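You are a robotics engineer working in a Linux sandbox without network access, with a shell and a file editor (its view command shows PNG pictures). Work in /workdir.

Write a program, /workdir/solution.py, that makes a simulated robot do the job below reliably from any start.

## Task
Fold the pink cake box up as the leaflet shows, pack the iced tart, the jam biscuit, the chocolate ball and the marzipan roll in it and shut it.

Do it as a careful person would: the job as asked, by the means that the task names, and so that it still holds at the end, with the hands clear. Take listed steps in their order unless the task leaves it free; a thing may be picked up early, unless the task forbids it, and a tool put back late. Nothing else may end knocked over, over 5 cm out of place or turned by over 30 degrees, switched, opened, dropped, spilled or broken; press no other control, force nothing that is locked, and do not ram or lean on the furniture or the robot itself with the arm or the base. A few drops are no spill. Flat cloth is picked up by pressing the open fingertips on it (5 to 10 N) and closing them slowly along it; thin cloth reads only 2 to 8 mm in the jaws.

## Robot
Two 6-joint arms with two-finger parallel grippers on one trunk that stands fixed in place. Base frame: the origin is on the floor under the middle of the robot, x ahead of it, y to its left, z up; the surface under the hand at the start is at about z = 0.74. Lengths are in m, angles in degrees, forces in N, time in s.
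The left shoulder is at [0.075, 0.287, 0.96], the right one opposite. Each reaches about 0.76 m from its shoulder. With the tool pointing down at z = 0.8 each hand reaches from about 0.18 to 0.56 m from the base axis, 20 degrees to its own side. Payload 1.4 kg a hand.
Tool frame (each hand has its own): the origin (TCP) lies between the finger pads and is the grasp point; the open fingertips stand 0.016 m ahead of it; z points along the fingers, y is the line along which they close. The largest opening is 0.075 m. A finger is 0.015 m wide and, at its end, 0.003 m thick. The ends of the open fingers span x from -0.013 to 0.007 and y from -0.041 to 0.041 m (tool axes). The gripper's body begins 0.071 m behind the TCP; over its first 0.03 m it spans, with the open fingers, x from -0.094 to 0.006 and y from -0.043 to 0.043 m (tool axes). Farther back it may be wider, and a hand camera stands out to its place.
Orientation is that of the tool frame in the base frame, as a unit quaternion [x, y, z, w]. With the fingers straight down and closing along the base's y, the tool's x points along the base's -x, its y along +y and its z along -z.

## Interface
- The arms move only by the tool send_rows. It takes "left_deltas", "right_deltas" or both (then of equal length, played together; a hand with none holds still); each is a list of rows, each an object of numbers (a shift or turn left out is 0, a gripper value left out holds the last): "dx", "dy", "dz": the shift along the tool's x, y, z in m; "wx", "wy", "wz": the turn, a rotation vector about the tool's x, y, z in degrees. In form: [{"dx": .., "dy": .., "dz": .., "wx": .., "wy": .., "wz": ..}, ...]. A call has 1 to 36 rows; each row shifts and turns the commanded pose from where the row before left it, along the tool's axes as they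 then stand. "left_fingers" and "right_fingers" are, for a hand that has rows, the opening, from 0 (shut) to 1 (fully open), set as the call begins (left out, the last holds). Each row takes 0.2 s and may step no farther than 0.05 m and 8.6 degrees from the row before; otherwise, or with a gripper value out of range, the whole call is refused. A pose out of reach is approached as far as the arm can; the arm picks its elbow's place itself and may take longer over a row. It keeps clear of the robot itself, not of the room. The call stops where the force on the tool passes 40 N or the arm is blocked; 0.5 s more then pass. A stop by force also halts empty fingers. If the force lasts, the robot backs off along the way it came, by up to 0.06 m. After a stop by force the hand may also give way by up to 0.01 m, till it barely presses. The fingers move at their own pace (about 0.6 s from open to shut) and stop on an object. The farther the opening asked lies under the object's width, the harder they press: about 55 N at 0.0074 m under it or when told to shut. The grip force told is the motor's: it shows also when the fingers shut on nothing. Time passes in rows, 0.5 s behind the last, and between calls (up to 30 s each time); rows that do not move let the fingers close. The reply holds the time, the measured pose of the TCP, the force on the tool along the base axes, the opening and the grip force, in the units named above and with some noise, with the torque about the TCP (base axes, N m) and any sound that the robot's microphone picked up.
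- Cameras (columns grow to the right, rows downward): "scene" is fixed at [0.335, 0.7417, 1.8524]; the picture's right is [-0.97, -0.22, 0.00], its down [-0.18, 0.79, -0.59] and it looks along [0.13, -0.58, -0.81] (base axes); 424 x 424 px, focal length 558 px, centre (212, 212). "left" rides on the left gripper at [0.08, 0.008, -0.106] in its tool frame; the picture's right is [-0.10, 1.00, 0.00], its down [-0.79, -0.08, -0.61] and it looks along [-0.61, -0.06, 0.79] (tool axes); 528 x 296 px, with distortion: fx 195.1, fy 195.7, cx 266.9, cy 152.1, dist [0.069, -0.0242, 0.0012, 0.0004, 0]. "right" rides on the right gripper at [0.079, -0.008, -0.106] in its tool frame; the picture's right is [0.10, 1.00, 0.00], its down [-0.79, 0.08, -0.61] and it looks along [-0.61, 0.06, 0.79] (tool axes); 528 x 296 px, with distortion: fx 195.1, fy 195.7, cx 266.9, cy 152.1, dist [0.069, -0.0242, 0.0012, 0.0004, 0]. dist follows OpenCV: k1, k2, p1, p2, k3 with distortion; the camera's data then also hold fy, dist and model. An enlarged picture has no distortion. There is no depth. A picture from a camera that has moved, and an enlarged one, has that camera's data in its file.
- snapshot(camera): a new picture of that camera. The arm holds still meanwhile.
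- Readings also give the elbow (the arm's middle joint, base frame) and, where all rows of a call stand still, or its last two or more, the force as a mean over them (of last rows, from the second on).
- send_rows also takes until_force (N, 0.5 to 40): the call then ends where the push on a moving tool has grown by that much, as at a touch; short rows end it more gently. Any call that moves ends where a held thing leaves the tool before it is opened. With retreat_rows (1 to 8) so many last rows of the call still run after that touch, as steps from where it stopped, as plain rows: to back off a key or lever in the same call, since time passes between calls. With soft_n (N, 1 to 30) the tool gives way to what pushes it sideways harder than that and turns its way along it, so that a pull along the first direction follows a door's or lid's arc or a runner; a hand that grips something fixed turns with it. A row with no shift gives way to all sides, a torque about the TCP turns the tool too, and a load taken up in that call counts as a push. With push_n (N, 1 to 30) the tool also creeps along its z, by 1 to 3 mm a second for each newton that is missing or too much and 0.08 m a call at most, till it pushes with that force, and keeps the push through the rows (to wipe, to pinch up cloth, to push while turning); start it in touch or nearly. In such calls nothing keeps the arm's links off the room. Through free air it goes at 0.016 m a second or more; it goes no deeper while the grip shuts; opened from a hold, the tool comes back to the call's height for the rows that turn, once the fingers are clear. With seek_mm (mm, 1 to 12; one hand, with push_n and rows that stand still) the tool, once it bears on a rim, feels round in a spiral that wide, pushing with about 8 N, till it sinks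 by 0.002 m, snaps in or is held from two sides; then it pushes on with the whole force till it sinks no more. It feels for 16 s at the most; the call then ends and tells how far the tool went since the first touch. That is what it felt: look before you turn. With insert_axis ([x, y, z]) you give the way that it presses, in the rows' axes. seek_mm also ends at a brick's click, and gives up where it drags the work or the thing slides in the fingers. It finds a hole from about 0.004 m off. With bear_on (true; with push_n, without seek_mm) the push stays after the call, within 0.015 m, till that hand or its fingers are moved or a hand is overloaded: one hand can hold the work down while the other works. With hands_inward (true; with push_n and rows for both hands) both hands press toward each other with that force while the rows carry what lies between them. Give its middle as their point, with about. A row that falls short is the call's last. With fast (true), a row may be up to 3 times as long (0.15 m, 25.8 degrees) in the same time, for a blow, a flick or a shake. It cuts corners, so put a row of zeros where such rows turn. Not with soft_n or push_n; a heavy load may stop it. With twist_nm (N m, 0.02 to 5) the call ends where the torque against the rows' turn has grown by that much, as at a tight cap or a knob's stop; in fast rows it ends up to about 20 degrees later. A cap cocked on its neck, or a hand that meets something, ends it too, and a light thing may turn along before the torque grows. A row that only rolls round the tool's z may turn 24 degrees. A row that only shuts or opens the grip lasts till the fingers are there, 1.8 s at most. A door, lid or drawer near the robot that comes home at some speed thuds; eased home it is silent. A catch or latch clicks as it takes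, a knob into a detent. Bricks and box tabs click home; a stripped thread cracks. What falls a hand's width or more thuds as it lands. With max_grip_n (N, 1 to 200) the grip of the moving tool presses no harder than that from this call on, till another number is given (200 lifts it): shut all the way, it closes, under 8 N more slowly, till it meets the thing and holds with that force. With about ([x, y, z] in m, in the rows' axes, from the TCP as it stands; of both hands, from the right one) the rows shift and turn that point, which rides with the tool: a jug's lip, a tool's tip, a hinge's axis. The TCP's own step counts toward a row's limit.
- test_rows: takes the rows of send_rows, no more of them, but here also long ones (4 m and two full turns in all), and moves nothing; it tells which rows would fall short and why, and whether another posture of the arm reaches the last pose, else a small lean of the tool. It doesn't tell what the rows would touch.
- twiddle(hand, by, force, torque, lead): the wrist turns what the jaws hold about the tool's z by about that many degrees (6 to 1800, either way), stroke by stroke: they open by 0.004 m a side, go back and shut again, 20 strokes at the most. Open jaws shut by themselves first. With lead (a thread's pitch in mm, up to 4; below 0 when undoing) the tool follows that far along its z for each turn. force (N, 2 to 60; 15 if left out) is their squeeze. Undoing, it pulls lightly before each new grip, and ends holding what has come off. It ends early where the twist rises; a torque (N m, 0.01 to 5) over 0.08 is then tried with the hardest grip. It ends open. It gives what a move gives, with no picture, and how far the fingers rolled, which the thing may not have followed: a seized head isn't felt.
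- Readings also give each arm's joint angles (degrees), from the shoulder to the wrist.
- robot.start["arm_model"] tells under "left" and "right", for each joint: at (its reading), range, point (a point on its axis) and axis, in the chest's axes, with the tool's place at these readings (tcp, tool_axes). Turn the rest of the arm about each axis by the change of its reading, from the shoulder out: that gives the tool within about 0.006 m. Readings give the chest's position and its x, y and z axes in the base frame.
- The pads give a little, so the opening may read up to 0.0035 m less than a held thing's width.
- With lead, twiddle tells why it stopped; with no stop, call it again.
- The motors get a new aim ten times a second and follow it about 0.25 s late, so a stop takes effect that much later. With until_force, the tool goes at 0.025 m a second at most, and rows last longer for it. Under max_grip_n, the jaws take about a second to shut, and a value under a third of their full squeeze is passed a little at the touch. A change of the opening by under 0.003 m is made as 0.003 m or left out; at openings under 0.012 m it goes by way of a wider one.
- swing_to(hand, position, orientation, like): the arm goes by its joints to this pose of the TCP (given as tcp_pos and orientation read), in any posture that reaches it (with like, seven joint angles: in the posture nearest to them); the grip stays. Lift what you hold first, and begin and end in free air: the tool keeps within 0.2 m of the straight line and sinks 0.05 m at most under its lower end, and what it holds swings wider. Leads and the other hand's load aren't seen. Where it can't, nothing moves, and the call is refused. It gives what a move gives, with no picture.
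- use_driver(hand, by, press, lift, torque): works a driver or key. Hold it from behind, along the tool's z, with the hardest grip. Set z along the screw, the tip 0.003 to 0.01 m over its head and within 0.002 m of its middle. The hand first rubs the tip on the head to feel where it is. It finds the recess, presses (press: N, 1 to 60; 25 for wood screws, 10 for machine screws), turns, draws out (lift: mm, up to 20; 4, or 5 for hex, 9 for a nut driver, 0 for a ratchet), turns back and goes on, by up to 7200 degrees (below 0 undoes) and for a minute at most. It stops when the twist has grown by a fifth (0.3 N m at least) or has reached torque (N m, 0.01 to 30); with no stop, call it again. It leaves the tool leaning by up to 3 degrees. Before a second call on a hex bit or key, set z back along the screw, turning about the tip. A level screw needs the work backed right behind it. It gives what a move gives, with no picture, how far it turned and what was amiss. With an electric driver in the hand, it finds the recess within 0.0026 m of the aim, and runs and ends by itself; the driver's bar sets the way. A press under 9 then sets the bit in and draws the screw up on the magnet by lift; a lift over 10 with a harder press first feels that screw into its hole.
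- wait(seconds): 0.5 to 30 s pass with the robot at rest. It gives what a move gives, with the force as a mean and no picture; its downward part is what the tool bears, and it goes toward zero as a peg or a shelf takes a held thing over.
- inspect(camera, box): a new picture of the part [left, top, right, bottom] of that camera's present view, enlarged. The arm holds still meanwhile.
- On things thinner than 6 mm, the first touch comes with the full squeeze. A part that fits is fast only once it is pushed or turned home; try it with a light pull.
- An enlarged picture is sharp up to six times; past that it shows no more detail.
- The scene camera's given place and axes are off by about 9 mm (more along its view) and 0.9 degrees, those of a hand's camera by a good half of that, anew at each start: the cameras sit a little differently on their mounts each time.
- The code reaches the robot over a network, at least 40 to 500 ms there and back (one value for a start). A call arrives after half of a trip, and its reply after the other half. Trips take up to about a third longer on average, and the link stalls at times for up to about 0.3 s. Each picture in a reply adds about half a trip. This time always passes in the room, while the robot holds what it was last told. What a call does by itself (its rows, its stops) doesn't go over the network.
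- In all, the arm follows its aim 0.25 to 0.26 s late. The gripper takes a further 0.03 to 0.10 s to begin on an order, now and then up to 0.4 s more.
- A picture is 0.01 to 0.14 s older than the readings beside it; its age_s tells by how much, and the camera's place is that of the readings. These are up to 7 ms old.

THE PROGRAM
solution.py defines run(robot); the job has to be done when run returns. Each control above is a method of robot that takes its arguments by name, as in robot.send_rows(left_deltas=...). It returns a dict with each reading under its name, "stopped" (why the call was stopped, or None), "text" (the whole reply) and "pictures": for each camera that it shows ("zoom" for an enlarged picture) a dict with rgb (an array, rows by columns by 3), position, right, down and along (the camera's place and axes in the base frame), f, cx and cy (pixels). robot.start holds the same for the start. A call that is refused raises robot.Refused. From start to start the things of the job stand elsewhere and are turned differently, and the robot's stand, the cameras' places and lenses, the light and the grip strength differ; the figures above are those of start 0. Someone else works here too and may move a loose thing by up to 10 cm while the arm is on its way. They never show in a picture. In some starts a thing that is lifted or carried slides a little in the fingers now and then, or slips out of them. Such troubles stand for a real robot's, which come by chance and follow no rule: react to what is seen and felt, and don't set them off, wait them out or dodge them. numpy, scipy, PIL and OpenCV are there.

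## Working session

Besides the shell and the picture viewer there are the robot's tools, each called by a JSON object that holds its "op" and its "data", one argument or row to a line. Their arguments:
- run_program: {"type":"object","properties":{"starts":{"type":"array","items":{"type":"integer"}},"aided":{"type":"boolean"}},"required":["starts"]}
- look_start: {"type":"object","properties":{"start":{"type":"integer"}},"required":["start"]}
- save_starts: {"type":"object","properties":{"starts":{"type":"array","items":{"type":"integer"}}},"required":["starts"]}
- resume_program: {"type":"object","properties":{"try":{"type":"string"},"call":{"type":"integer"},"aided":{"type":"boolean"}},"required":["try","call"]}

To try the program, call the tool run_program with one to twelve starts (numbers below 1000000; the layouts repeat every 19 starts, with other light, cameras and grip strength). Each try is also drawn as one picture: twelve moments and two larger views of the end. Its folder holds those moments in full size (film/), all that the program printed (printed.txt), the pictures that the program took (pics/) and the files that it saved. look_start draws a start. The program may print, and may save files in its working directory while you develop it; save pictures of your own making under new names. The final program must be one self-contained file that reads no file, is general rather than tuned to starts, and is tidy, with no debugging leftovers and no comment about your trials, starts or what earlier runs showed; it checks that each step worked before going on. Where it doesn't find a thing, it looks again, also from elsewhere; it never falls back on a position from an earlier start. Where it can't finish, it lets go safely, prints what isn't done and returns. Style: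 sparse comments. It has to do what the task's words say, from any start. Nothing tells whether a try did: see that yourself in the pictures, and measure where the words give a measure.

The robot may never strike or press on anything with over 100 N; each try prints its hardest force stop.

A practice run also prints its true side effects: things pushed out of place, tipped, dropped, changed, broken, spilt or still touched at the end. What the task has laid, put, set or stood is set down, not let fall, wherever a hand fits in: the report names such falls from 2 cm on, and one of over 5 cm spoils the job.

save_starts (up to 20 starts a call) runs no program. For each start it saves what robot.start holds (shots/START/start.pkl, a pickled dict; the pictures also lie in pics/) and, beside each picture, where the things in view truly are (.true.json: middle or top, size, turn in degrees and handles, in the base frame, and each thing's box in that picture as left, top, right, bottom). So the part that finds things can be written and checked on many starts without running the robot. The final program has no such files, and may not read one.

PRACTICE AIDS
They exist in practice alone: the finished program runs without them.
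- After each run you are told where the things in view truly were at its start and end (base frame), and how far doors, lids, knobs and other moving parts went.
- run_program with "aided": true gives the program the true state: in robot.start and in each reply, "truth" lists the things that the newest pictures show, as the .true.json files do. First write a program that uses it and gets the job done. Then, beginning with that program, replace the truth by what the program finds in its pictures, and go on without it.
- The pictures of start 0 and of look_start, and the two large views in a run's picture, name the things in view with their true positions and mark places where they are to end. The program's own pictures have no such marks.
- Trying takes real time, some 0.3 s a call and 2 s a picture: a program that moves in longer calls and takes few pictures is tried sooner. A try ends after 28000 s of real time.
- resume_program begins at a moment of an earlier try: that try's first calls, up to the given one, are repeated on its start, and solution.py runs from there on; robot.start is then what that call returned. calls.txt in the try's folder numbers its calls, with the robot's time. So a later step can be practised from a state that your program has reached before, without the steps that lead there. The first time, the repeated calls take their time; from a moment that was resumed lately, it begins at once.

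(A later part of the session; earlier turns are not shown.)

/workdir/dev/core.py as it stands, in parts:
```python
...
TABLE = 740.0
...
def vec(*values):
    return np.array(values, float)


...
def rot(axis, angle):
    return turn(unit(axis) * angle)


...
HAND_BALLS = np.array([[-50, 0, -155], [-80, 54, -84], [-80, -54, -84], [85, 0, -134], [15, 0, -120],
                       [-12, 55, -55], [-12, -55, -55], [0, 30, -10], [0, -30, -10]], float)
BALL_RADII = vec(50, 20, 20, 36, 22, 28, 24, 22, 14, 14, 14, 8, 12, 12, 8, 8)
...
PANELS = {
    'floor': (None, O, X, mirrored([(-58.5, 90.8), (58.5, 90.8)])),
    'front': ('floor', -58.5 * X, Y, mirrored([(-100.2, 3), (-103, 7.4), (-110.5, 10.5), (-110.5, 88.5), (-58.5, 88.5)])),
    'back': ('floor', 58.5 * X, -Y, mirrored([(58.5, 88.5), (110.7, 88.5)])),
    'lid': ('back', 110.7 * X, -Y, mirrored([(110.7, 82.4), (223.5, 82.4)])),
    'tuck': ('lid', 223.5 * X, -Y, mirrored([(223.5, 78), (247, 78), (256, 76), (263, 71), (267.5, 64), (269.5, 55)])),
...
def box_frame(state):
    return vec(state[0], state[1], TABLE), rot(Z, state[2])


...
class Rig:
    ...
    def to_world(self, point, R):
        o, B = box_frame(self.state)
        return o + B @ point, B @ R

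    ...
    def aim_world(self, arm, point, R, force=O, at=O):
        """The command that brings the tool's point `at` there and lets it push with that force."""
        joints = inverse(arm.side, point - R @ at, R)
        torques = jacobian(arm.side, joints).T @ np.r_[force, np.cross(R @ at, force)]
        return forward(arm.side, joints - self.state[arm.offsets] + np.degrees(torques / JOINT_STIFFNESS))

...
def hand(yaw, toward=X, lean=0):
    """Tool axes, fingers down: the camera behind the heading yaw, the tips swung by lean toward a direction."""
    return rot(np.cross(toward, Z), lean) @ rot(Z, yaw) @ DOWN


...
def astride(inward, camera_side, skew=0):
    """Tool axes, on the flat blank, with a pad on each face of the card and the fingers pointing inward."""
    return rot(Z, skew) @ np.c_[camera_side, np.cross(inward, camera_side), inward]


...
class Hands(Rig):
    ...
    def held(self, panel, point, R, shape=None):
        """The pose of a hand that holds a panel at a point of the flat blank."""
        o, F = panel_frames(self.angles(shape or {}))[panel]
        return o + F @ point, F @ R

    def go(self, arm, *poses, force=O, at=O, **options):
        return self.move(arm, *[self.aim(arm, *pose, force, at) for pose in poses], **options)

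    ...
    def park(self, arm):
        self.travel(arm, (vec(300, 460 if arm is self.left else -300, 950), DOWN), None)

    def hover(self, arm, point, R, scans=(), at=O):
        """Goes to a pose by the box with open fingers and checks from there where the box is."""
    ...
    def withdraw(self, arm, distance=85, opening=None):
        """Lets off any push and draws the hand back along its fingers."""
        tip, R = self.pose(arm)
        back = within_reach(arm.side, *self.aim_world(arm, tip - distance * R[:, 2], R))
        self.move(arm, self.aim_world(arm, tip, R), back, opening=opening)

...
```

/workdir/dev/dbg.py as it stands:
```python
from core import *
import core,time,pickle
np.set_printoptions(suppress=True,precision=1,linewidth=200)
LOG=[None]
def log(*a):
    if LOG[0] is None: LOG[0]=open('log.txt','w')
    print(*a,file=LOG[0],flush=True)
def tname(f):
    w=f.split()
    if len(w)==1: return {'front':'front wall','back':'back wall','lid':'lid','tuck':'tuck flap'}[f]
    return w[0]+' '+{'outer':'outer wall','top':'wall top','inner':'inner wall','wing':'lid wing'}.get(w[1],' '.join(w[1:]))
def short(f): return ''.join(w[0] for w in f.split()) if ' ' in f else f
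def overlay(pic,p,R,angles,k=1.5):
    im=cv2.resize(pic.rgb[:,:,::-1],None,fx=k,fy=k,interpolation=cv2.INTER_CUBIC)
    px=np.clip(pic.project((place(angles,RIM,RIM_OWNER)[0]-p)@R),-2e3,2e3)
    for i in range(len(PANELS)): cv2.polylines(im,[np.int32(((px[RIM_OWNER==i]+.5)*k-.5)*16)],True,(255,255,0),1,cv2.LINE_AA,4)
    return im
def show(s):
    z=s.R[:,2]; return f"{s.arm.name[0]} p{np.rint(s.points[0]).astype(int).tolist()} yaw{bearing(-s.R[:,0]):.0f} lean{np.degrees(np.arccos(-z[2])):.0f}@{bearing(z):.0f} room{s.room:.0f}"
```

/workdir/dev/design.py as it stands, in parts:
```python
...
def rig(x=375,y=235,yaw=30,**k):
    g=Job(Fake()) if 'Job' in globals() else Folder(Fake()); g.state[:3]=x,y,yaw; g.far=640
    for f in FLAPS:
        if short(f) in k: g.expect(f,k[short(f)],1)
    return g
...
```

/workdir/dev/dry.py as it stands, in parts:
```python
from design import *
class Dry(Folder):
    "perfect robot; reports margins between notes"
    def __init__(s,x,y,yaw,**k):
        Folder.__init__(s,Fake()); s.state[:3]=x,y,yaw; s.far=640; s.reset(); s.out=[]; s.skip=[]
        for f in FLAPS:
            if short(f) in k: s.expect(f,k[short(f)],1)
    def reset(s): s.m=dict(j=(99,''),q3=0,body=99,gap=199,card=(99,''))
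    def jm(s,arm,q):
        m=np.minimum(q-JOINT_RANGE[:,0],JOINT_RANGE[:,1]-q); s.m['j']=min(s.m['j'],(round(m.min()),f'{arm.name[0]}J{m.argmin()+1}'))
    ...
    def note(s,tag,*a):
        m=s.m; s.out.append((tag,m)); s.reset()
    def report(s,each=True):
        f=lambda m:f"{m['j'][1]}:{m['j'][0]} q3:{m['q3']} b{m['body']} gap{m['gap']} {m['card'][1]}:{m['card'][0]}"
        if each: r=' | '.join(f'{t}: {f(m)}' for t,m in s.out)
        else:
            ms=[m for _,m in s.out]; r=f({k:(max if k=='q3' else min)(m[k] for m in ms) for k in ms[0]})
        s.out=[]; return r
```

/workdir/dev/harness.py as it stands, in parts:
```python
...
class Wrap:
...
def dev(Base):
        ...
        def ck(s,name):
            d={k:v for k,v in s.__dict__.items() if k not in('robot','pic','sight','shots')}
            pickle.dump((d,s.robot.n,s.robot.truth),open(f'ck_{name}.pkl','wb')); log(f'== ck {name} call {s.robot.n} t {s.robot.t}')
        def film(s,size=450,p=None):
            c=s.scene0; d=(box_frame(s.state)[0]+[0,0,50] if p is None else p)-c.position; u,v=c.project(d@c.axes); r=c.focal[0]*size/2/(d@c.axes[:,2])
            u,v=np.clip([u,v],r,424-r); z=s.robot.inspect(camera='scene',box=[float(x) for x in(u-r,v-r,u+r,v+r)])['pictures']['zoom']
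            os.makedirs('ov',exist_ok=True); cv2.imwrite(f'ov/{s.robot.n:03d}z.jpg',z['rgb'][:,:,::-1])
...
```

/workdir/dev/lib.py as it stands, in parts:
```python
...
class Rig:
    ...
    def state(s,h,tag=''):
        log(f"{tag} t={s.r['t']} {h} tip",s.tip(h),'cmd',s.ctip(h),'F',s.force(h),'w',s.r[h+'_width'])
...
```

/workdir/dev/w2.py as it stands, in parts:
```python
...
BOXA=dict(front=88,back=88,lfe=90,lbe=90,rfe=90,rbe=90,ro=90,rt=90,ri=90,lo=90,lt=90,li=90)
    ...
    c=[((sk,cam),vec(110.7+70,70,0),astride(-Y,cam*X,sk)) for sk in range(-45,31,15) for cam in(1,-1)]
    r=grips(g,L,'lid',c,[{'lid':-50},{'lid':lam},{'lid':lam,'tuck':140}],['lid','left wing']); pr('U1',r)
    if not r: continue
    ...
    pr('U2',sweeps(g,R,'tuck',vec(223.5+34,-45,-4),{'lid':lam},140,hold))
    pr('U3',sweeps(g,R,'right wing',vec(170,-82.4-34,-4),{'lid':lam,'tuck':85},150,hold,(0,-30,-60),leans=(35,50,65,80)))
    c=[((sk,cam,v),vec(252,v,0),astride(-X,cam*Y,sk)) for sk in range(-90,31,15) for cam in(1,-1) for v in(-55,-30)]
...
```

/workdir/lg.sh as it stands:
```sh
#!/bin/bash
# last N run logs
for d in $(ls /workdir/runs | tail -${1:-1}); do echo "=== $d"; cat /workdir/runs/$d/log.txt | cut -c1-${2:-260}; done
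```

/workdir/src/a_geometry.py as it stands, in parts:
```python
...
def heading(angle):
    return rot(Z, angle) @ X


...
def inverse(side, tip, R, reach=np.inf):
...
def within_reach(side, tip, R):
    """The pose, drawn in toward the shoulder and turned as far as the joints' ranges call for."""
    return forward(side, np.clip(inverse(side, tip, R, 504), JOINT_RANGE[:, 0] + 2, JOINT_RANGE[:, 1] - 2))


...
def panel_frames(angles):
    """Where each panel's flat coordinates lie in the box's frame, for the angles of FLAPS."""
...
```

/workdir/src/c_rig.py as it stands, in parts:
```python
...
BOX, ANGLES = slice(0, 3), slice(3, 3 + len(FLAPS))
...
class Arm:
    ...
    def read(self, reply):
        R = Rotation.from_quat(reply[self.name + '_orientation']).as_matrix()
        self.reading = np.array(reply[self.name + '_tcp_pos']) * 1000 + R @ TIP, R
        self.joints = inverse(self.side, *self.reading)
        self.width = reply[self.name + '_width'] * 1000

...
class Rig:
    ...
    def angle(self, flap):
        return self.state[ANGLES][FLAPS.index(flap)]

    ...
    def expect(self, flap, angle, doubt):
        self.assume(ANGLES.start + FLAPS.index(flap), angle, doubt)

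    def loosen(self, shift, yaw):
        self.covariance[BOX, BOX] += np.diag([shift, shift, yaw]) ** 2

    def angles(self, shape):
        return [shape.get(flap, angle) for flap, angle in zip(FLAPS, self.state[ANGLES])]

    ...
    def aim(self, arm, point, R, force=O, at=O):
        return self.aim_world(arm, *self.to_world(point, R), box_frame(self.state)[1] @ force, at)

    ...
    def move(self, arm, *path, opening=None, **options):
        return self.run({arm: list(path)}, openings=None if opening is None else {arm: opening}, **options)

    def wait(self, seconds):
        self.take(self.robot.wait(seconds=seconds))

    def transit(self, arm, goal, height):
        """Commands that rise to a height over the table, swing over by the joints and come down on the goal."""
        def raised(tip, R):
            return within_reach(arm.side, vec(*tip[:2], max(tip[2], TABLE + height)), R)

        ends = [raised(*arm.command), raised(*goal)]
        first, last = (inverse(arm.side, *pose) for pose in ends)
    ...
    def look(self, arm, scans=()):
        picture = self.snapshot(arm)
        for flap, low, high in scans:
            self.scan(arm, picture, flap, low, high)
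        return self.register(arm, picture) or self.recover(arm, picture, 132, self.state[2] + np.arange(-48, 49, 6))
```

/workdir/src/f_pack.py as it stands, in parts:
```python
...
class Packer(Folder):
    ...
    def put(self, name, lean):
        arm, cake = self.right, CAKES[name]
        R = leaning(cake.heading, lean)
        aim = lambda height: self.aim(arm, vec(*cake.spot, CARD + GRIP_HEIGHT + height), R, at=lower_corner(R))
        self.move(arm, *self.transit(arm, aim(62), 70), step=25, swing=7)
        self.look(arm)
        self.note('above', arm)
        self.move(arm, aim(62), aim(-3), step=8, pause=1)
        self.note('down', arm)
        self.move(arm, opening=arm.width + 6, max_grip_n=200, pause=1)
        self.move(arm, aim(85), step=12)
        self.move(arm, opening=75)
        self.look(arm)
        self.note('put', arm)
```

```bash
cd /workdir && ls runs/049_start0 runs/049_start0/ov | tr '\n' ' ' | cut -c1-900; tail -5 runs/049_start0/log.txt | cut -c1-250; tail -3 runs/049_start0/calls.txt | cut -c1-200
```

```text
runs/049_start0: cakes.pkl calls.txt ck_packed.pkl ck_posed.pkl film film.png log.txt ov pics printed.txt solution.py  runs/049_start0/ov: 303.jpg 311.jpg 325.jpg 331.jpg 344.jpg 350.jpg 363.jpg 369.jpg 382.jpg 388.jpg 389z.jpg 
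382 628s above r [-22.2 -31.1  69.2] f [-0. -0.  0.] w21 e [-0.  0.  0.  0.  0. -0.] | lid=-49(-49) lt=86(90) li=93(90) | [342 137  37]  [340 138  39]
384 631s down r [-25.3 -27.8  11.2] f [ 0.5  0.4 -1.9] w21 e [-0.1  0.7  0.1 -0.7 -0.  -0.2] | lt=86(90) li=93(90) | [342 137  37]  [340 138  39]
388 636s put r [-24.  -29.   94.3] f [-0. -0.  0.] w75 e [-0.  0.  0.  0.  0. -0.] | lid=-49(-49) lt=86(90) li=93(90) | [342 137  37]  [340 138  39]
   iced  [ 26.3 -34.9  13. ] t0 jam b [-24.1  29.5  13. ] t0 choco [29.9 41.3 16. ] t0 marzi [-28.3 -32.5  14. ] t18
== ck packed call 390 t 641.8
388 636.6 s snapshot
389 636.9 s inspect
390 641.8 s send_rows
```

```bash
cd /workdir/dev && cat > w4.py <<'E'
from w2 import *
for pose in [(340,140,38),(340,140,30),(340,170,30),(330,200,25),(330,200,38),(360,140,45)]:
    g=rig(*pose,**BOXA); L=g.left; print('==',pose)
    for sk in (-15,-30,-45):
        out=[]
        for lam in (-55,-45,-35,-20,0):
            q=inverse(1,*g.to_world(*g.held('lid',vec(185,70,0),astride(-Y,X,sk),{'lid':lam}))); m=np.minimum(q-JOINT_RANGE[:,0],JOINT_RANGE[:,1]-q)
            q2=inverse(1,*g.to_world(*g.held('lid',vec(185,70,0)-80*astride(-Y,X,sk)[:,2],astride(-Y,X,sk),{'lid':lam}))); m2=np.minimum(q2-JOINT_RANGE[:,0],JOINT_RANGE[:,1]-q2)
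            out.append(f'J{m.argmin()+1}:{m.min():.0f}/J{m2.argmin()+1}:{m2.min():.0f}')
        print('  ',sk,*out)
E
python3 w4.py
```

```text
== (340, 140, 38)
   -15 J6:-8/J4:11 J6:-12/J4:17 J6:-14/J5:19 J6:-15/J5:18 J6:-13/J5:17
   -30 J6:14/J4:3 J6:11/J4:11 J6:8/J4:20 J6:4/J5:30 J6:0/J3:27
   -45 J4:12/J4:-7 J6:14/J4:3 J6:10/J4:13 J6:6/J6:25 J6:1/J6:23
== (340, 140, 30)
   -15 J5:10/J4:1 J5:10/J4:6 J5:11/J4:12 J6:9/J5:21 J6:8/J5:19
   -30 J4:13/J4:-7 J6:20/J4:2 J6:18/J4:11 J6:16/J4:23 J6:14/J5:30
   -45 J4:2/J4:-17 J4:14/J4:-6 J6:18/J4:4 J6:15/J4:20 J6:11/J6:31
== (340, 170, 30)
   -15 J5:14/J4:-6 J5:14/J4:-1 J5:14/J4:5 J5:13/J4:12 J5:13/J4:22
   -30 J4:6/J4:-13 J4:16/J4:-4 J4:27/J4:4 J6:27/J4:16 J6:27/J4:32
   -45 J4:-4/J4:-23 J4:8/J4:-12 J4:19/J4:-1 J6:22/J4:14 J6:21/J4:33
== (330, 200, 25)
   -15 J4:-2/J4:-17 J4:5/J4:-12 J4:12/J4:-7 J5:19/J4:-0 J5:17/J4:8
   -30 J4:-6/J4:-24 J4:3/J4:-16 J4:12/J4:-7 J4:27/J4:5 J5:30/J4:19
   -45 J4:-13/J4:-38 J4:-2/J4:-23 J4:9/J4:-11 J4:25/J4:5 J6:36/J4:23
== (330, 200, 38)
   -15 J5:15/J4:-2 J5:15/J4:2 J5:15/J4:7 J5:14/J4:13 J5:13/J4:21
   -30 J4:9/J4:-9 J4:19/J4:-1 J5:29/J4:6 J5:28/J4:16 J3:28/J4:29
   -45 J4:1/J4:-17 J4:12/J4:-7 J4:22/J4:2 J6:24/J4:15 J6:22/J4:30
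== (360, 140, 45)
   -15 J6:-57/J5:15 J6:-52/J5:15 J6:-47/J5:15 J6:-41/J5:14 J6:-32/J5:13
   -30 J6:0/J4:12 J6:-5/J4:21 J6:-9/J6:26 J6:-13/J6:25 J6:-15/J3:18
   -45 J6:10/J4:0 J6:5/J4:10 J6:0/J6:19 J6:-6/J6:16 J6:-12/J6:10
```

```bash
cd /workdir && python3 - <<'E'
import re
p='src/c_rig.py'; s=open(p).read()
s=s.replace("""        def raised(tip, R):
            return within_reach(arm.side, vec(*tip[:2], max(tip[2], TABLE + height)), R)
""","""        def raised(tip, R):
            overhang = max(0, np.max(BALL_RADII[7:] - HAND_BALLS @ R[2]))
            return within_reach(arm.side, vec(*tip[:2], max(tip[2], TABLE + height + overhang)), R)
""")
open(p,'w').write(s)
p='src/f_pack.py'; s=open(p).read()
s=s.replace("opening=arm.width + 6, max_grip_n=200, pause=1)","opening=cake.width + 6, max_grip_n=200, pause=1)")
open(p,'w').write(s)
E
cat > src/g_shut.py <<'E'


# ---------------------------------------------------------------- the lid

class Closer(Packer):
    def sweep(self, arm, flap, edge, inward, R, turning, top, push=2):
        """Takes a flap of the held lid round with the shut fingers and holds it till its crease has set."""
        def frame(angle):
            return panel_frames(self.angles({flap: angle}))[flap]

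        def pose(angle):
            (o, F), Q = frame(angle), rot(Z, turning * angle / top) @ R
            along = F.T @ Q[:, 2]
            behind = 4 - 11 * min(0, along[2]) / max(along @ inward, 0.45)
            return o + F @ (edge + 11 * inward - behind * Z), Q

        start = min(self.angle(flap), 80) - 14
        tip, Q = pose(start)
        self.hover(arm, tip - 60 * Q[:, 2], Q)
        self.note('hover', arm)
        tip, Q = pose(start)
        self.go(arm, (tip - 50 * Q[:, 2], Q), opening=0, pause=1)
        self.go(arm, (tip, Q), step=12)
        self.note('behind', arm)
        self.move(arm, *[self.aim(arm, *pose(a), push * min(a / 90, 1) * frame(a)[1][:, 2])
                         for a in np.linspace(start + 10, top, 14)], step=10)
        self.note('swept', arm)
        self.wait(6)
        self.note('held', arm)
        self.go(arm, *map(pose, np.linspace(top, 65, 5)))
        tip, Q = pose(65)
        self.go(arm, (tip - 60 * Q[:, 2], Q))
        self.move(arm, opening=75)
        self.expect(flap, 85, 15)
        self.look(arm, [(flap, -20, 130)])
        self.note('rest', arm)

    def steer_lid(self, arm, grip, lid, goal):
        """Takes the box to a pose and its lid to an angle with the hand that holds the lid."""
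        start, path = np.r_[self.state[BOX], self.angle('lid')], []
        for share in np.linspace(0, 1, 5):
            *self.state[BOX], angle = start + share * (np.r_[goal, lid] - start)
            path.append(self.aim(arm, *self.held(*grip, {'lid': angle}), -1.5 * Z))
        self.move(arm, *path, step=12, swing=5, pause=1)
        self.expect('lid', lid, 4)
        self.loosen(6, 3)

    def clamp_lid(self):
        arm, grip = self.left, ('lid', vec(185, 72, 0), astride(-Y, X, -30))
        outside = lambda d: self.held('lid', grip[1] + d * vec(0.7, 0.7, 0) + 6 * Z, grip[2])
        self.hover(arm, *outside(100))
        self.note('hover', arm)
        self.go(arm, outside(50), outside(0), step=15)
        self.go(arm, self.held(*grip), opening=0, pause=3)
        self.expect('left wing', 0, 1)
        self.note('clamped', arm)
        return grip

    def grip_tuck(self):
        arm, grip = self.right, ('tuck', vec(248, -25, 0), astride(-X, -Y, -30))
        tip, R = self.held(*grip)
        self.hover(arm, tip - 70 * R[:, 2], R)
        self.go(arm, self.held(*grip), opening=44, step=15)
        self.move(arm, opening=0)
        self.note('tuck gripped', arm)
        return grip
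E
cat dev/build.py; python3 dev/build.py; sed -i 's/^class Dry(Folder)/class Dry(Job if "Job" in globals() else Closer)/' dev/dry.py
cat > dev/d5.py <<'E'
from dry import *
from w2 import BOXA
g=Dry(342,137,35,lid=-49,lw=12,**BOXA); L,R=g.left,g.right
g.park(L); g.park(R); g.reset()
g.skip=[]; grip=g.clamp_lid(); g.skip=['lid','lw']; g.steer_lid(L,grip,-10,vec(345,150,20)); g.note('steer'); print(g.report())
g.skip=[]; g.sweep(R,'tuck',vec(269.5,-45,0),-X,hand(100,heading(68),50),0,140); print(g.report())
g.sweep(R,'right wing',vec(175,-125.5,0),Y,hand(0,heading(60),65),-30,150); print(g.report())
g.skip=['lid','lw'];g.steer_lid(L,grip,-20,vec(345,150,20)); g.skip=[]; g.reset()
tg=g.grip_tuck(); g.skip=['lid','lw']; g.withdraw(L,90,75); g.note('off'); g.skip=['tuck']; g.steer_lid(R,tg,-20,vec(360,140,3)); g.note('steer'); print(g.report())
g.skip=[]; g.sweep(L,'left wing',vec(175,125.5,0),-Y,hand(30,heading(-75),50),30,150); print(g.report())
E
cd dev && python3 d5.py
```

```text
import glob
open('/workdir/dev/core.py','w').write(''.join(open(f).read() for f in sorted(glob.glob('/workdir/src/*.py'))))
hover: lJ4:-2 q3:96 b79 gap199 lw:53 | clamped: lJ4:1 q3:116 b99 gap199 lw:-8 | steer: lJ6:15 q3:121 b99 gap199 table:35
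hover: rJ4:9 q3:102 b76 gap179 tuck:26 | behind: rJ3:31 q3:67 b99 gap129 tuck:-1 | swept: rJ3:33 q3:92 b99 gap119 tuck:-4 | held: :99 q3:0 b99 gap199 :99 | rest: rJ6:50 q3:92 b99 gap119 lid:18
hover: rJ5:35 q3:96 b99 gap184 rw:27 | behind: rJ5:36 q3:96 b99 gap168 rw:-1 | swept: rJ5:41 q3:123 b87 gap108 rw:-4 | held: :99 q3:0 b99 gap199 :99 | rest: rJ3:47 q3:128 b88 gap108 rw:16
tuck gripped: rJ6:43 q3:127 b60 gap95 lid:19 | off: lJ4:6 q3:112 b99 gap95 tuck:24 | steer: rJ6:43 q3:112 b88 gap171 lid:16
hover: lJ4:2 q3:96 b99 gap153 lw:26 | behind: lJ4:29 q3:92 b99 gap127 lw:2 | swept: lJ3:33 q3:142 b99 gap51 lw:-3 | held: :99 q3:0 b99 gap199 :99 | rest: lJ3:33 q3:142 b99 gap51 lw:7
```

```bash
cd /workdir && sed -i 's/d \* vec(0.7, 0.7, 0) + 6 \* Z/d * vec(0.15, 1, 0) + 6 * Z/; s/outside(100))/outside(85))/' src/g_shut.py && python3 dev/build.py && (cd dev && python3 d5.py | head -1) && cat > solution.py <<'E'
import sys; sys.path.insert(0,'/workdir/dev')
from harness import *
@guard
def run(robot):
    g=dev(Closer)(robot,'/workdir/runs/049_start0/ck_packed.pkl'); L,R=g.left,g.right; g.errs=False
    grip=g.clamp_lid(); g.steer_lid(L,grip,-10,vec(345,150,20)); g.note('steer',L); g.film(400); g.ck('clamped')
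    g.sweep(R,'tuck',vec(269.5,-45,0),-X,hand(100,heading(68),50),0,140); g.film(400)
    g.sweep(R,'right wing',vec(175,-125.5,0),Y,hand(0,heading(60),65),-30,150); g.film(400); g.ck('rwing')
    g.steer_lid(L,grip,-20,vec(345,150,20)); tg=g.grip_tuck(); g.move(L,opening=40); g.withdraw(L,90); g.note('off',L)
    g.steer_lid(R,tg,-20,vec(360,140,3)); g.note('steer',R); g.film(400); g.ck('tuckheld')
    g.sweep(L,'left wing',vec(175,125.5,0),-Y,hand(30,heading(-75),50),30,150); g.film(400); g.ck('lwing')
E
```

```text
hover: lJ4:2 q3:108 b62 gap199 lw:33 | clamped: lJ4:10 q3:116 b67 gap199 lw:-8 | steer: lJ6:15 q3:121 b99 gap199 table:35
```

{"op": "resume_program", "data": {
  "try": "049_start0",
  "call": 390,
  "aided": true
}}

```text
start 0: the program ran to its end; ended at 687 s after 24 calls; force stops 0; side effects: cakebox lid is still touched; cakebox left dust is still touched; cakebox tart was dropped, not set down; cakebox cave was dropped, not set down; cakebox ball was dropped, not set down; iced tart was let fall 7 cm into its place; picture: runs/050_start0/film.png
truly, at the start (base frame, m): pink cake box middle [0.407, 0.15, 0.741], turned -84.0 degrees; iced tart middle [0.486, -0.153, 0.756], turned -41.0 degrees; pink cake box inside top [0.411, 0.15, 0.742], turned -84.0 degrees; jam biscuit middle [0.558, -0.216, 0.756], turned -41.0 degrees; chocolate ball middle [0.407, -0.244, 0.759], turned -41.0 degrees; marzipan roll middle [0.48, -0.307, 0.756], turned -35.0 degrees; cake sheet middle [0.483, -0.23, 0.744], turned -41.0 degrees; pink cake box front wall middle [0.323, 0.141, 0.741], turned to 0.0 degrees (shut 90.0, open 0.0); pink cake box right front ear middle [0.337, 0.028, 0.741], turned to -0.0 degrees (shut 90.0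, open 0.0); pink cake box left front ear middle [0.312, 0.254, 0.741], turned to -0.0 degrees (shut 90.0, open 0.0); pink cake box right inner wall middle [0.426, -0.022, 0.741], turned to 0.0 degrees (shut 90.0, open 0.0); pink cake box right outer wall middle [0.42, 0.034, 0.741], turned to -0.0 degrees (shut 90.0, open 0.0); pink cake box right wall top middle [0.423, 0.005, 0.741], turned to 0.0 degrees (shut 90.0, open 0.0); pink cake box left outer wall middle [0.394, 0.266, 0.741], turned to -0.0 degrees (shut 90.0, open 0.0); pink cake box left wall top middle [0.391, 0.294, 0.741], turned to 0.0 degrees (shut 90.0, open 0.0); pink cake box back wall middle [0.491, 0.159, 0.741], turned to -0.0 degrees (shut 90.0, open 0.0)
truly, at the end (base frame, m): pink cake box middle [0.347, 0.149, 0.741], turned -73.0 degrees; iced tart middle [0.382, 0.122, 0.755], turned -22.0 degrees; pink cake box inside top [0.351, 0.15, 0.742], turned -73.0 degrees; jam biscuit middle [0.315, 0.169, 0.754], turned -33.0 degrees; chocolate ball middle [0.363, 0.197, 0.757], turned 27.0 degrees; marzipan roll middle [0.328, 0.11, 0.755], turned 17.0 degrees; pink cake box left lid wing middle [0.384, 0.266, 0.852], turned to 1.9 degrees (shut 90.0, open 0.0); pink cake box right lid wing middle [0.442, 0.071, 0.852], turned to 0.2 degrees (shut 90.0, open 0.0); pink cake box lid middle [0.413, 0.169, 0.849], turned to -12.3 degrees (shut 90.0, open 0.0); pink cake box tuck flap middle [0.418, 0.17, 0.928], turned to 27.1 degrees (shut 90.0, open 0.0); pink cake box left wall top middle [0.322, 0.234, 0.793], turned to 86.4 degrees (shut 90.0, open 0.0); pink cake box left outer wall middle [0.321, 0.236, 0.767], turned to 89.5 degrees (shut 90.0, open 0.0); pink cake box right wall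 top middle [0.372, 0.064, 0.793], turned to 87.5 degrees (shut 90.0, open 0.0); pink cake box right outer wall middle [0.373, 0.062, 0.767], turned to 89.5 degrees (shut 90.0, open 0.0); pink cake box right inner wall middle [0.372, 0.067, 0.768], turned to 91.7 degrees (shut 90.0, open 0.0); pink cake box right front ear middle [0.341, 0.055, 0.766], turned to 89.5 degrees (shut 90.0, open 0.0)
truly, parts that move: pink cake box front wall turns from 90 (shut) to 0 (open) degrees: 0 at the start, 0 to 89.4 on the way, 89.4 at the end; pink cake box right front ear turns from 90 (shut) to 0 (open) degrees: -0 at the start, -0 to 89.6 on the way, 89.5 at the end; pink cake box left front ear turns from 90 (shut) to 0 (open) degrees: -0 at the start, -0 to 89.5 on the way, 89.5 at the end; pink cake box right inner wall turns from 90 (shut) to 0 (open) degrees: 0 at the start, 0 to 91.7 on the way, 91.7 at the end; pink cake box right outer wall turns from 90 (shut) to 0 (open) degrees: -0 at the start, -0 to 90 on the way, 89.5 at the end; pink cake box right wall top turns from 90 (shut) to 0 (open) degrees: 0 at the start, 0 to 89.1 on the way, 87.5 at the end; pink cake box left outer wall turns from 90 (shut) to 0 (open) degrees: -0 at the start, -0 to 90.3 on the way, 89.5 at the end; pink cake box left wall top turns from 90 (shut) to 0 (open) degrees: 0 at the start, 0 to 88 on the way, 86.4 at the end
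```

```bash
cd /workdir && ./lg.sh 1 | cut -c1-230; ls runs/050_start0/ov
```

```text
=== 050_start0
392 648s hover l [127.8 157.9 114.8] f [-0. -0.  0.] w75 | lid=-49(-49) lt=86(90) li=93(90) lw=12(15) | [342 137  37]  [339 139  39]
395 652s clamped l [117.8  70.9  99.8] f [-0.1  1.2  0.5] w1 | lid=-50(-49) lt=86(90) li=93(90) | [342 138  37]  [339 139  39]
397 656s steer l [ 75.6  70.8 126.4] f [-0.7  1.4 -1.5] w1 | lid=-13(-10) lt=86(90) li=93(90) | [355 149  20]  [345 150  20]
== ck clamped call 398 t 655.7
  look#400 r ok=True shift 10.2 q 201 [0.0, 0.4]
400 662s hover r [ 84.7 -87.7 227.8] f [0. 0. 0.] w75 | lid=-13(-9) lt=86(90) li=93(90) | [355 149  20]  [351 150  22]
403 665s behind r [111.2 -45.5 194.2] f [ 1.1  0.8 -1.1] w0 | lid=-13(-9) lt=86(90) li=93(90) | [355 149  20]  [351 150  22]
405 670s swept r [ 74.5 -50.2 166.7] f [ 0.3  1.3 -4.1] w0 | lid=-12(-9) tuck=50(0) lt=86(90) li=93(90) | [349 150  17]  [351 150  22]
407 676s held r [ 74.6 -50.2 166.8] f [ 0.3  1.4 -4.1] w0 | lid=-12(-9) tuck=50(0) lt=86(90) li=93(90) | [349 150  17]  [351 150  22]
411 681s rest r [ 38.2 -91.2 229.4] f [-0.  0. -0.] w75 | lid=-12(-9) tuck=27(43) lt=86(90) li=93(91) lw=2(-1) | [347 149  16]  [350 153  22]
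  look#414 r ok=False shift 1.1 q 86 [0.21, 0.06]
Traceback (most recent call last):
  File "/workdir/dev/harness.py", line 75, in run
    try: f(robot)
         ~^^^^^^^
  File "solution.py", line 8, in run
    g.sweep(R,'right wing',vec(175,-125.5,0),Y,hand(0,heading(60),65),-30,150); g.film(400); g.ck('rwing')
    ~~~~~~~^^^^^^^^^^^^^^^^^^^^^^^^^^^^^^^^^^^^^^^^^^^^^^^^^^^^^^^^^^^^^^^^^^^
  File "/workdir/dev/core.py", line 1063, in sweep
    self.hover(arm, tip - 60 * Q[:, 2], Q)
    ~~~~~~~~~~^^^^^^^^^^^^^^^^^^^^^^^^^^^^
  File "/workdir/dev/core.py", line 710, in hover
    raise Failure('the box is lost from sight')
core.Failure: the box is lost from sight

392.jpg
398z.jpg
400.jpg
411.jpg
412z.jpg
414.jpg
```

```bash
cd /workdir/runs/050_start0/ov && python3 /workdir/mont.py /workdir/tmp/m.jpg 3 0.62 398z.jpg 412z.jpg 392.jpg 400.jpg 411.jpg 414.jpg; cat /workdir/mont.py
```

```text
import sys, cv2, numpy as np
def mont(files, out, cols=3, scale=1.0, label=True):
    ims=[cv2.imread(f) for f in files]
    ims=[cv2.resize(i,None,fx=scale,fy=scale,interpolation=cv2.INTER_CUBIC if scale>1 else cv2.INTER_AREA) for i in ims]
    h=max(i.shape[0] for i in ims); w=max(i.shape[1] for i in ims)
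    rows=(len(ims)+cols-1)//cols
    M=np.zeros((rows*h,cols*w,3),np.uint8)
    for k,i in enumerate(ims):
        r,c=divmod(k,cols); M[r*h:r*h+i.shape[0],c*w:c*w+i.shape[1]]=i
        if label:
            t='/'.join(files[k].split('/')[-3:]).replace('pics/','').replace('.png','')
            cv2.putText(M,t[-28:],(c*w+3,r*h+12),0,0.4,(0,0,0),3); cv2.putText(M,t[-28:],(c*w+3,r*h+12),0,0.4,(0,255,255),1)
    cv2.imwrite(out,M)
if __name__=='__main__':
    mont(sys.argv[4:],sys.argv[1],int(sys.argv[2]),float(sys.argv[3]))
```

View /workdir/tmp/m.jpg

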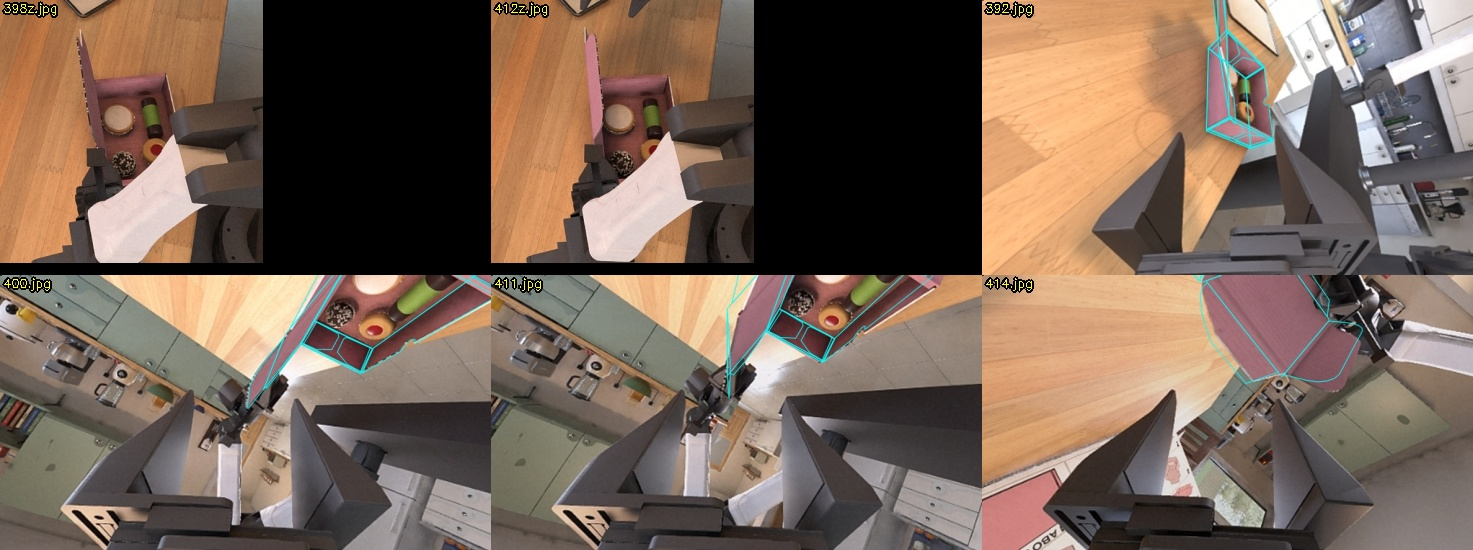

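```bash
cd /workdir && python3 - <<'E'
p='src/g_shut.py'; s=open(p).read()
a=s.index("    def sweep("); b=s.index("    def steer_lid")
s=s[:a]+'''    def sweep(self, arm, flap, edge, inward, R, turning, top):
        """Takes a flap of the held lid round with the shut fingers and holds it till its crease has set."""
        holder = self.left if arm is self.right else self.right

        def frame(angle):
            return panel_frames(self.angles({flap: angle}))[flap]

        def pose(angle):
            (o, F), Q = frame(angle), rot(Z, turning * angle / top) @ R
            along = F.T @ Q[:, 2]
            behind = 4 - 11 * min(0, along[2]) / max(along @ inward, 0.45)
            return o + F @ (edge + 11 * inward - behind * Z), Q

        start = min(self.angle(flap), 80) - 14
        tip, Q = pose(start)
        self.hover(arm, tip - 60 * Q[:, 2], Q)
        self.note('hover', arm)
        tip, Q = pose(start)
        self.go(arm, (tip - 50 * Q[:, 2], Q), opening=0, pause=1)
        self.go(arm, (tip, Q), step=12)
        self.note('behind', arm)
        (grip, G), rest, (o, B) = self.pose(holder), holder.command, box_frame(self.state)

        def press(angle, force):
            """The commands of both hands, the one that holds the lid pushing back."""
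            push, (point, Q) = force * frame(angle)[1][:, 2], pose(angle)
            at = G.T @ (o + B @ point - grip)
            return self.aim(arm, point, Q, push), self.aim_world(holder, o + B @ point, G, -B @ push - 1.5 * Z, at)

        def reached(angle):
            tip, H = self.pose(holder)
            point = B.T @ (grip + G @ H.T @ (self.pose(arm)[0] - tip) - o)
            (origin, F), crease = frame(angle), PANELS[flap][1]
            aimed, got = (F.T @ (p - origin) - crease for p in (pose(angle)[0], point))
            self.radius = np.hypot(got @ inward, got[2])
            return angle + np.degrees(np.arctan2(got[2], -got @ inward) - np.arctan2(aimed[2], -aimed @ inward))

        angle, force = start + 14, 0
        for _ in range(14):
            goal = min(angle + 22, top)
            force += (goal - angle) / 60
            self.run(dict(zip((arm, holder), ([command] for command in press(goal, force)))), step=10)
            angle = reached(goal)
            self.note(f'goal {goal:.0f} got {angle:.0f} r{self.radius:.0f} F{force:.1f}', arm)
            force = np.clip(force + (goal - angle) / 20, 0, 9)
            if angle > top - 4:
                break
        self.wait(6)
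        self.note(f'held {reached(goal):.0f}', arm)
        for angle in (top - 25, top - 50, 65):
            force /= 3
            self.run(dict(zip((arm, holder), ([command] for command in press(angle, force)))))
        tip, Q = pose(65)
        self.go(arm, (tip - 60 * Q[:, 2], Q))
        self.move(arm, opening=75)
        self.loosen(5, 3)
        self.expect('lid', self.angle('lid'), 3)
        self.expect(flap, 85, 15)
        self.look(arm, [(flap, -20, 130)])
        self.note('rest', arm)

'''+s[b:]
open(p,'w').write(s)
E
python3 dev/build.py && cat > solution.py <<'E'
import sys; sys.path.insert(0,'/workdir/dev')
from harness import *
@guard
def run(robot):
    g=dev(Closer)(robot,'/workdir/runs/050_start0/ck_clamped.pkl'); L,R=g.left,g.right; g.errs=False
    grip=('lid', vec(185, 72, 0), astride(-Y, X, -30))
    g.sweep(R,'tuck',vec(269.5,-45,0),-X,hand(100,heading(68),50),0,140); g.film(400); g.ck('tuck')
    g.sweep(R,'right wing',vec(175,-125.5,0),Y,hand(0,heading(60),65),-30,150); g.film(400); g.ck('rwing')
    g.steer_lid(L,grip,-20,vec(345,150,20)); tg=g.grip_tuck(); g.move(L,opening=40); g.withdraw(L,90); g.note('off',L)
    g.steer_lid(R,tg,-20,vec(360,140,3)); g.note('steer',R); g.film(400); g.ck('tuckheld')
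    g.sweep(L,'left wing',vec(175,125.5,0),-Y,hand(30,heading(-75),50),30,150); g.film(400); g.ck('lwing')
E
```

```text
(no output)
```

{"op": "resume_program", "data": {
  "try": "050_start0",
  "call": 398,
  "aided": true
}}

```text
start 0: the program ran to its end; ended at 745 s after 74 calls; force stops 0; side effects: cakebox flap is still touched; cakebox tart was dropped, not set down; cakebox cave was dropped, not set down; cakebox ball was dropped, not set down; iced tart was let fall 7 cm into its place; jam biscuit was let fall 8 cm into its place; picture: runs/051_start0/film.png
truly, at the start (base frame, m): pink cake box middle [0.407, 0.15, 0.741], turned -84.0 degrees; iced tart middle [0.486, -0.153, 0.756], turned -41.0 degrees; pink cake box inside top [0.411, 0.15, 0.742], turned -84.0 degrees; jam biscuit middle [0.558, -0.216, 0.756], turned -41.0 degrees; chocolate ball middle [0.407, -0.244, 0.759], turned -41.0 degrees; marzipan roll middle [0.48, -0.307, 0.756], turned -35.0 degrees; cake sheet middle [0.483, -0.23, 0.744], turned -41.0 degrees; pink cake box front wall middle [0.323, 0.141, 0.741], turned to 0.0 degrees (shut 90.0, open 0.0); pink cake box right front ear middle [0.337, 0.028, 0.741], turned to -0.0 degrees (shut 90.0, open 0.0); pink cake box left front ear middle [0.312, 0.254, 0.741], turned to -0.0 degrees (shut 90.0, open 0.0); pink cake box right inner wall middle [0.426, -0.022, 0.741], turned to 0.0 degrees (shut 90.0, open 0.0); pink cake box right outer wall middle [0.42, 0.034, 0.741], turned to -0.0 degrees (shut 90.0, open 0.0); pink cake box right wall top middle [0.423, 0.005, 0.741], turned to 0.0 degrees (shut 90.0, open 0.0); pink cake box left outer wall middle [0.394, 0.266, 0.741], turned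 to -0.0 degrees (shut 90.0, open 0.0); pink cake box left wall top middle [0.391, 0.294, 0.741], turned to 0.0 degrees (shut 90.0, open 0.0); pink cake box back wall middle [0.491, 0.159, 0.741], turned to -0.0 degrees (shut 90.0, open 0.0)
truly, at the end (base frame, m): pink cake box middle [0.33, 0.131, 0.742], turned -87.0 degrees; iced tart middle [0.357, 0.097, 0.755], turned -36.0 degrees; pink cake box inside top [0.334, 0.131, 0.743], turned -87.0 degrees; jam biscuit middle [0.304, 0.158, 0.754], turned -47.0 degrees; chocolate ball middle [0.357, 0.173, 0.757], turned 13.0 degrees; marzipan roll middle [0.302, 0.097, 0.756], turned 4.0 degrees; pink cake box tuck flap middle [0.446, 0.138, 0.909], turned to 56.8 degrees (shut 90.0, open 0.0); pink cake box lid middle [0.422, 0.136, 0.841], turned to -35.4 degrees (shut 90.0, open 0.0); pink cake box right lid wing middle [0.411, 0.056, 0.854], turned to 99.7 degrees (shut 90.0, open 0.0); pink cake box left lid wing middle [0.416, 0.237, 0.844], turned to 9.2 degrees (shut 90.0, open 0.0); pink cake box back wall middle [0.389, 0.134, 0.768], turned to 90.3 degrees (shut 90.0, open 0.0); pink cake box right wall top middle [0.334, 0.043, 0.795], turned to 87.5 degrees (shut 90.0, open 0.0); pink cake box right back ear middle [0.367, 0.044, 0.767], turned to 89.5 degrees (shut 90.0, open 0.0); pink cake box right inner wall middle [0.334, 0.045, 0.769], turned to 91.7 degrees (shut 90.0, open 0.0); pink cake box left wall top middle [0.326, 0.22, 0.793], turned to 86.4 degrees (shut 90.0, open 0.0); pink cake box right outer wall middle [0.335, 0.04, 0.769], turned to 89.5 degrees (shut 90.0, open 0.0)
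truly, parts that move: pink cake box front wall turns from 90 (shut) to 0 (open) degrees: 0 at the start, 0 to 89.6 on the way, 89.6 at the end; pink cake box right front ear turns from 90 (shut) to 0 (open) degrees: -0 at the start, -0 to 89.5 on the way, 89.5 at the end; pink cake box left front ear turns from 90 (shut) to 0 (open) degrees: -0 at the start, -0 to 89.5 on the way, 89.5 at the end; pink cake box right inner wall turns from 90 (shut) to 0 (open) degrees: 0 at the start, 0 to 91.7 on the way, 91.7 at the end; pink cake box right outer wall turns from 90 (shut) to 0 (open) degrees: -0 at the start, -0 to 89.5 on the way, 89.5 at the end; pink cake box right wall top turns from 90 (shut) to 0 (open) degrees: 0 at the start, 0 to 87.6 on the way, 87.5 at the end; pink cake box left outer wall turns from 90 (shut) to 0 (open) degrees: -0 at the start, -0 to 89.5 on the way, 89.5 at the end; pink cake box left wall top turns from 90 (shut) to 0 (open) degrees: 0 at the start, 0 to 86.4 on the way, 86.4 at the end
```

```bash
cd /workdir && ./lg.sh 1 | sed 's/ lt=[^ ]*//; s/ li=[^ ]*//' | cut -c1-200; ls runs/051_start0/ov
```

```text
=== 051_start0
  look#400 r ok=True shift 10.5 q 205 [0.0, 0.39]
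400 662s hover r [ 84.2 -87.7 225.1] f [ 0. -0. -0.] w75 | lid=-13(-9) | [355 149  20]  [351 150  22]
403 665s behind r [112.1 -45.  196.6] f [ 0.8  0.5 -1.3] w0 | lid=-13(-9) | [355 149  20]  [351 150  22]
405 667s goal 24 got 11 r40 F0.4 r [ 85.5 -46.4 203.8] f [-0.9  0.1 -0.5] w0 | lid=-12(-9) tuck=10(-0) | [352 149  18]  [351 150  22]
407 668s goal 33 got 18 r39 F1.4 r [ 78.6 -46.2 203.3] f [-2.1 -0.2 -1.1] w0 | lid=-12(-9) tuck=15(-0) lw=2(-1) | [351 150  17]  [351 150  22]
409 670s goal 40 got 32 r39 F2.5 r [ 70.9 -46.4 202. ] f [-1.8  0.4 -2.5] w0 | lid=-12(-9) tuck=24(-0) lw=2(-1) | [350 150  17]  [351 150  22]
411 671s goal 54 got 54 r39 F3.3 r [ 57.8 -45.  195.6] f [-1.3  0.8 -3.3] w0 | lid=-12(-9) tuck=43(-0) lw=2(-1) | [350 150  17]  [351 150  22]
413 672s goal 76 got 62 r35 F3.6 r [ 55.5 -45.5 189.6] f [-1.2  0.6 -4.6] w0 | lid=-12(-9) tuck=48(-0) lw=2(-1) | [350 150  17]  [351 150  22]
415 674s goal 84 got 75 r31 F4.7 r [ 52.3 -46.2 182.2] f [-1.4  0.4 -5.2] w0 | lid=-12(-9) tuck=63(-0) | [350 149  17]  [351 150  22]
417 675s goal 97 got 105 r32 F5.5 r [ 45.7 -47.9 167. ] f [-0.5  0.3 -5.2] w0 | lid=-12(-9) tuck=109(-0) | [350 148  18]  [351 150  22]
419 676s goal 127 got 160 r53 F5.4 r [ 40.9 -55.9 126.7] f [ 1.2 -0.3 -0.9] w0 | lid=-14(-9) tuck=148(-0) | [352 145  20] tilt1 [351 150  22]
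421 683s held 161 r [ 41.  -57.1 125.6] f [ 1.1 -0.3 -0.8] w0 | lid=-14(-9) tuck=148(-0) | [352 145  20] tilt1 [351 150  22]
427 689s rest r [ 36.8 -88.1 230.7] f [-0.  0. -0.] w75 | lid=-13(-10) tuck=68(42) | [355 149  20]  [353 152  22]
== ck tuck call 428 t 689.2
  look#430 r ok=True shift 2.5 q 42 [0.01, 0.03]
430 694s hover r [  69.6 -158.9  138.7] f [-0.  0. -0.] w75 | lid=-13(-11) tuck=68(43) | [355 149  20]  [353 154  22]
433 697s behind r [  98.6 -112.   111.6] f [ 0.4  0.7 -0.7] w0 | lid=-13(-11) tuck=68(43) | [355 149  20]  [353 154  22]
435 699s goal 21 got 19 r37 F0.4 r [  71.2 -119.2  114.7] f [-0.9  0.6 -0.2] w0 | lid=-14(-11) tuck=68(43) rw=14(-1) | [353 150  19]  [353 154  22]
437 700s goal 41 got 38 r36 F0.9 r [  56.2 -113.4  117.2] f [0.6 2.3 0.1] w0 | lid=-14(-11) tuck=68(43) rw=33(-1) | [353 150  19]  [353 154  22]
439 702s goal 60 got 57 r36 F1.4 r [  47.8 -105.7  119.4] f [ 0.4  2.7 -1.1] w0 | lid=-14(-11) tuck=68(43) rw=50(-1) | [353 150  19]  [353 154  22]
441 703s goal 79 got 78 r34 F1.9 r [ 41.9 -94.7 121. ] f [ 0.9  3.2 -1.2] w0 | lid=-13(-11) tuck=68(43) rw=78(-1) | [353 150  19]  [353 154  22]
443 704s goal 100 got 108 r36 F2.3 r [ 38.5 -76.5 126.5] f [ 1.5  2.4 -1.4] w0 | lid=-13(-11) tuck=68(43) rw=114(-1) | [353 150  19]  [353 154  22]
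445 706s goal 130 got 135 r33 F2.3 r [ 45.9 -62.9 128.2] f [ 4.2  3.6 -2.8] w0 | lid=-13(-11) tuck=68(43) rw=142(-1) | [352 149  19]  [353 154  22]
447 707s goal 150 got 161 r31 F2.3 r [ 56.7 -56.1 124.6] f [ 2.9  1.4 -2.2] w0 | lid=-14(-11) tuck=68(43) rw=168(-1) | [352 148  20]  [353 154  22]
449 714s held 162 r [ 56.8 -55.9 124.9] f [ 3.   1.4 -2.3] w0 | lid=-14(-11) tuck=68(43) rw=168(-1) | [352 147  20]  [353 154  22]
455 720s rest r [   5.2 -140.3  151.7] f [ 0.  0. -0.] w74 | lid=-14(-11) tuck=68(43) rw=100(99) | [352 147  20]  [355 156  23]
== ck rwing call 456 t 720.4
  look#459 r ok=True shift 11.1 q 235 [0.0, 0.35]
462 731s tuck gripped r [ 90.9 -25.  185.9] f [ 1.1  0.3 -1.3] w1 | lid=-22(-20) tuck=45(45) rw=100(113) | [355 150  19]  [351 155  20]
465 734s off l [ 94.5 143.7 161.5] f [-0.2  1.6  1.4] w40 | lid=-22(-20) tuck=45(45) lw=9(-0) rw=100(113) | [355 150  19]  [351 155  20]
467 736s steer r [ 85.8 -25.2 172.7] f [ 0.3 -1.  -0.2] w1 | lid=-36(-20) tuck=57(45) lw=9(-0) rw=100(113) | [330 131   3]  [360 140   3]
== ck tuckheld call 468 t 736.2
  look#470 l ok=True shift 122.9 q 51 [0.06, 0.39]
  look#472 l ok=False shift 0.5 q 63 [0.12, 0.82]
Traceback (most recent call last):
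  File "/workdir/dev/harness.py", line 75, in run
    try: f(robot)
         ~^^^^^^^
  File "solution.py", line 11, in run
    g.sweep(L,'left wing',vec(175,125.5,0),-Y,hand(30,heading(-75),50),30,150); g.film(400); g.ck('lwing')
    ~~~~~~~^^^^^^^^^^^^^^^^^^^^^^^^^^^^^^^^^^^^^^^^^^^^^^^^^^^^^^^^^^^^^^^^^^^
  File "/workdir/dev/core.py", line 1065, in sweep
    self.hover(arm, tip - 60 * Q[:, 2], Q)
    ~~~~~~~~~~^^^^^^^^^^^^^^^^^^^^^^^^^^^^
  File "/workdir/dev/core.py", line 710, in hover
    raise Failure('the box is lost from sight')
core.Failure: the box is lost from sight

400.jpg
427.jpg
428z.jpg
430.jpg
455.jpg
456z.jpg
459.jpg
468z.jpg
470.jpg
472.jpg
```

```bash
cd /workdir/runs/051_start0/ov && python3 /workdir/mont.py /workdir/tmp/m.jpg 3 0.62 427.jpg 430.jpg 455.jpg 459.jpg 470.jpg 468z.jpg
```

```text
(no output)
```

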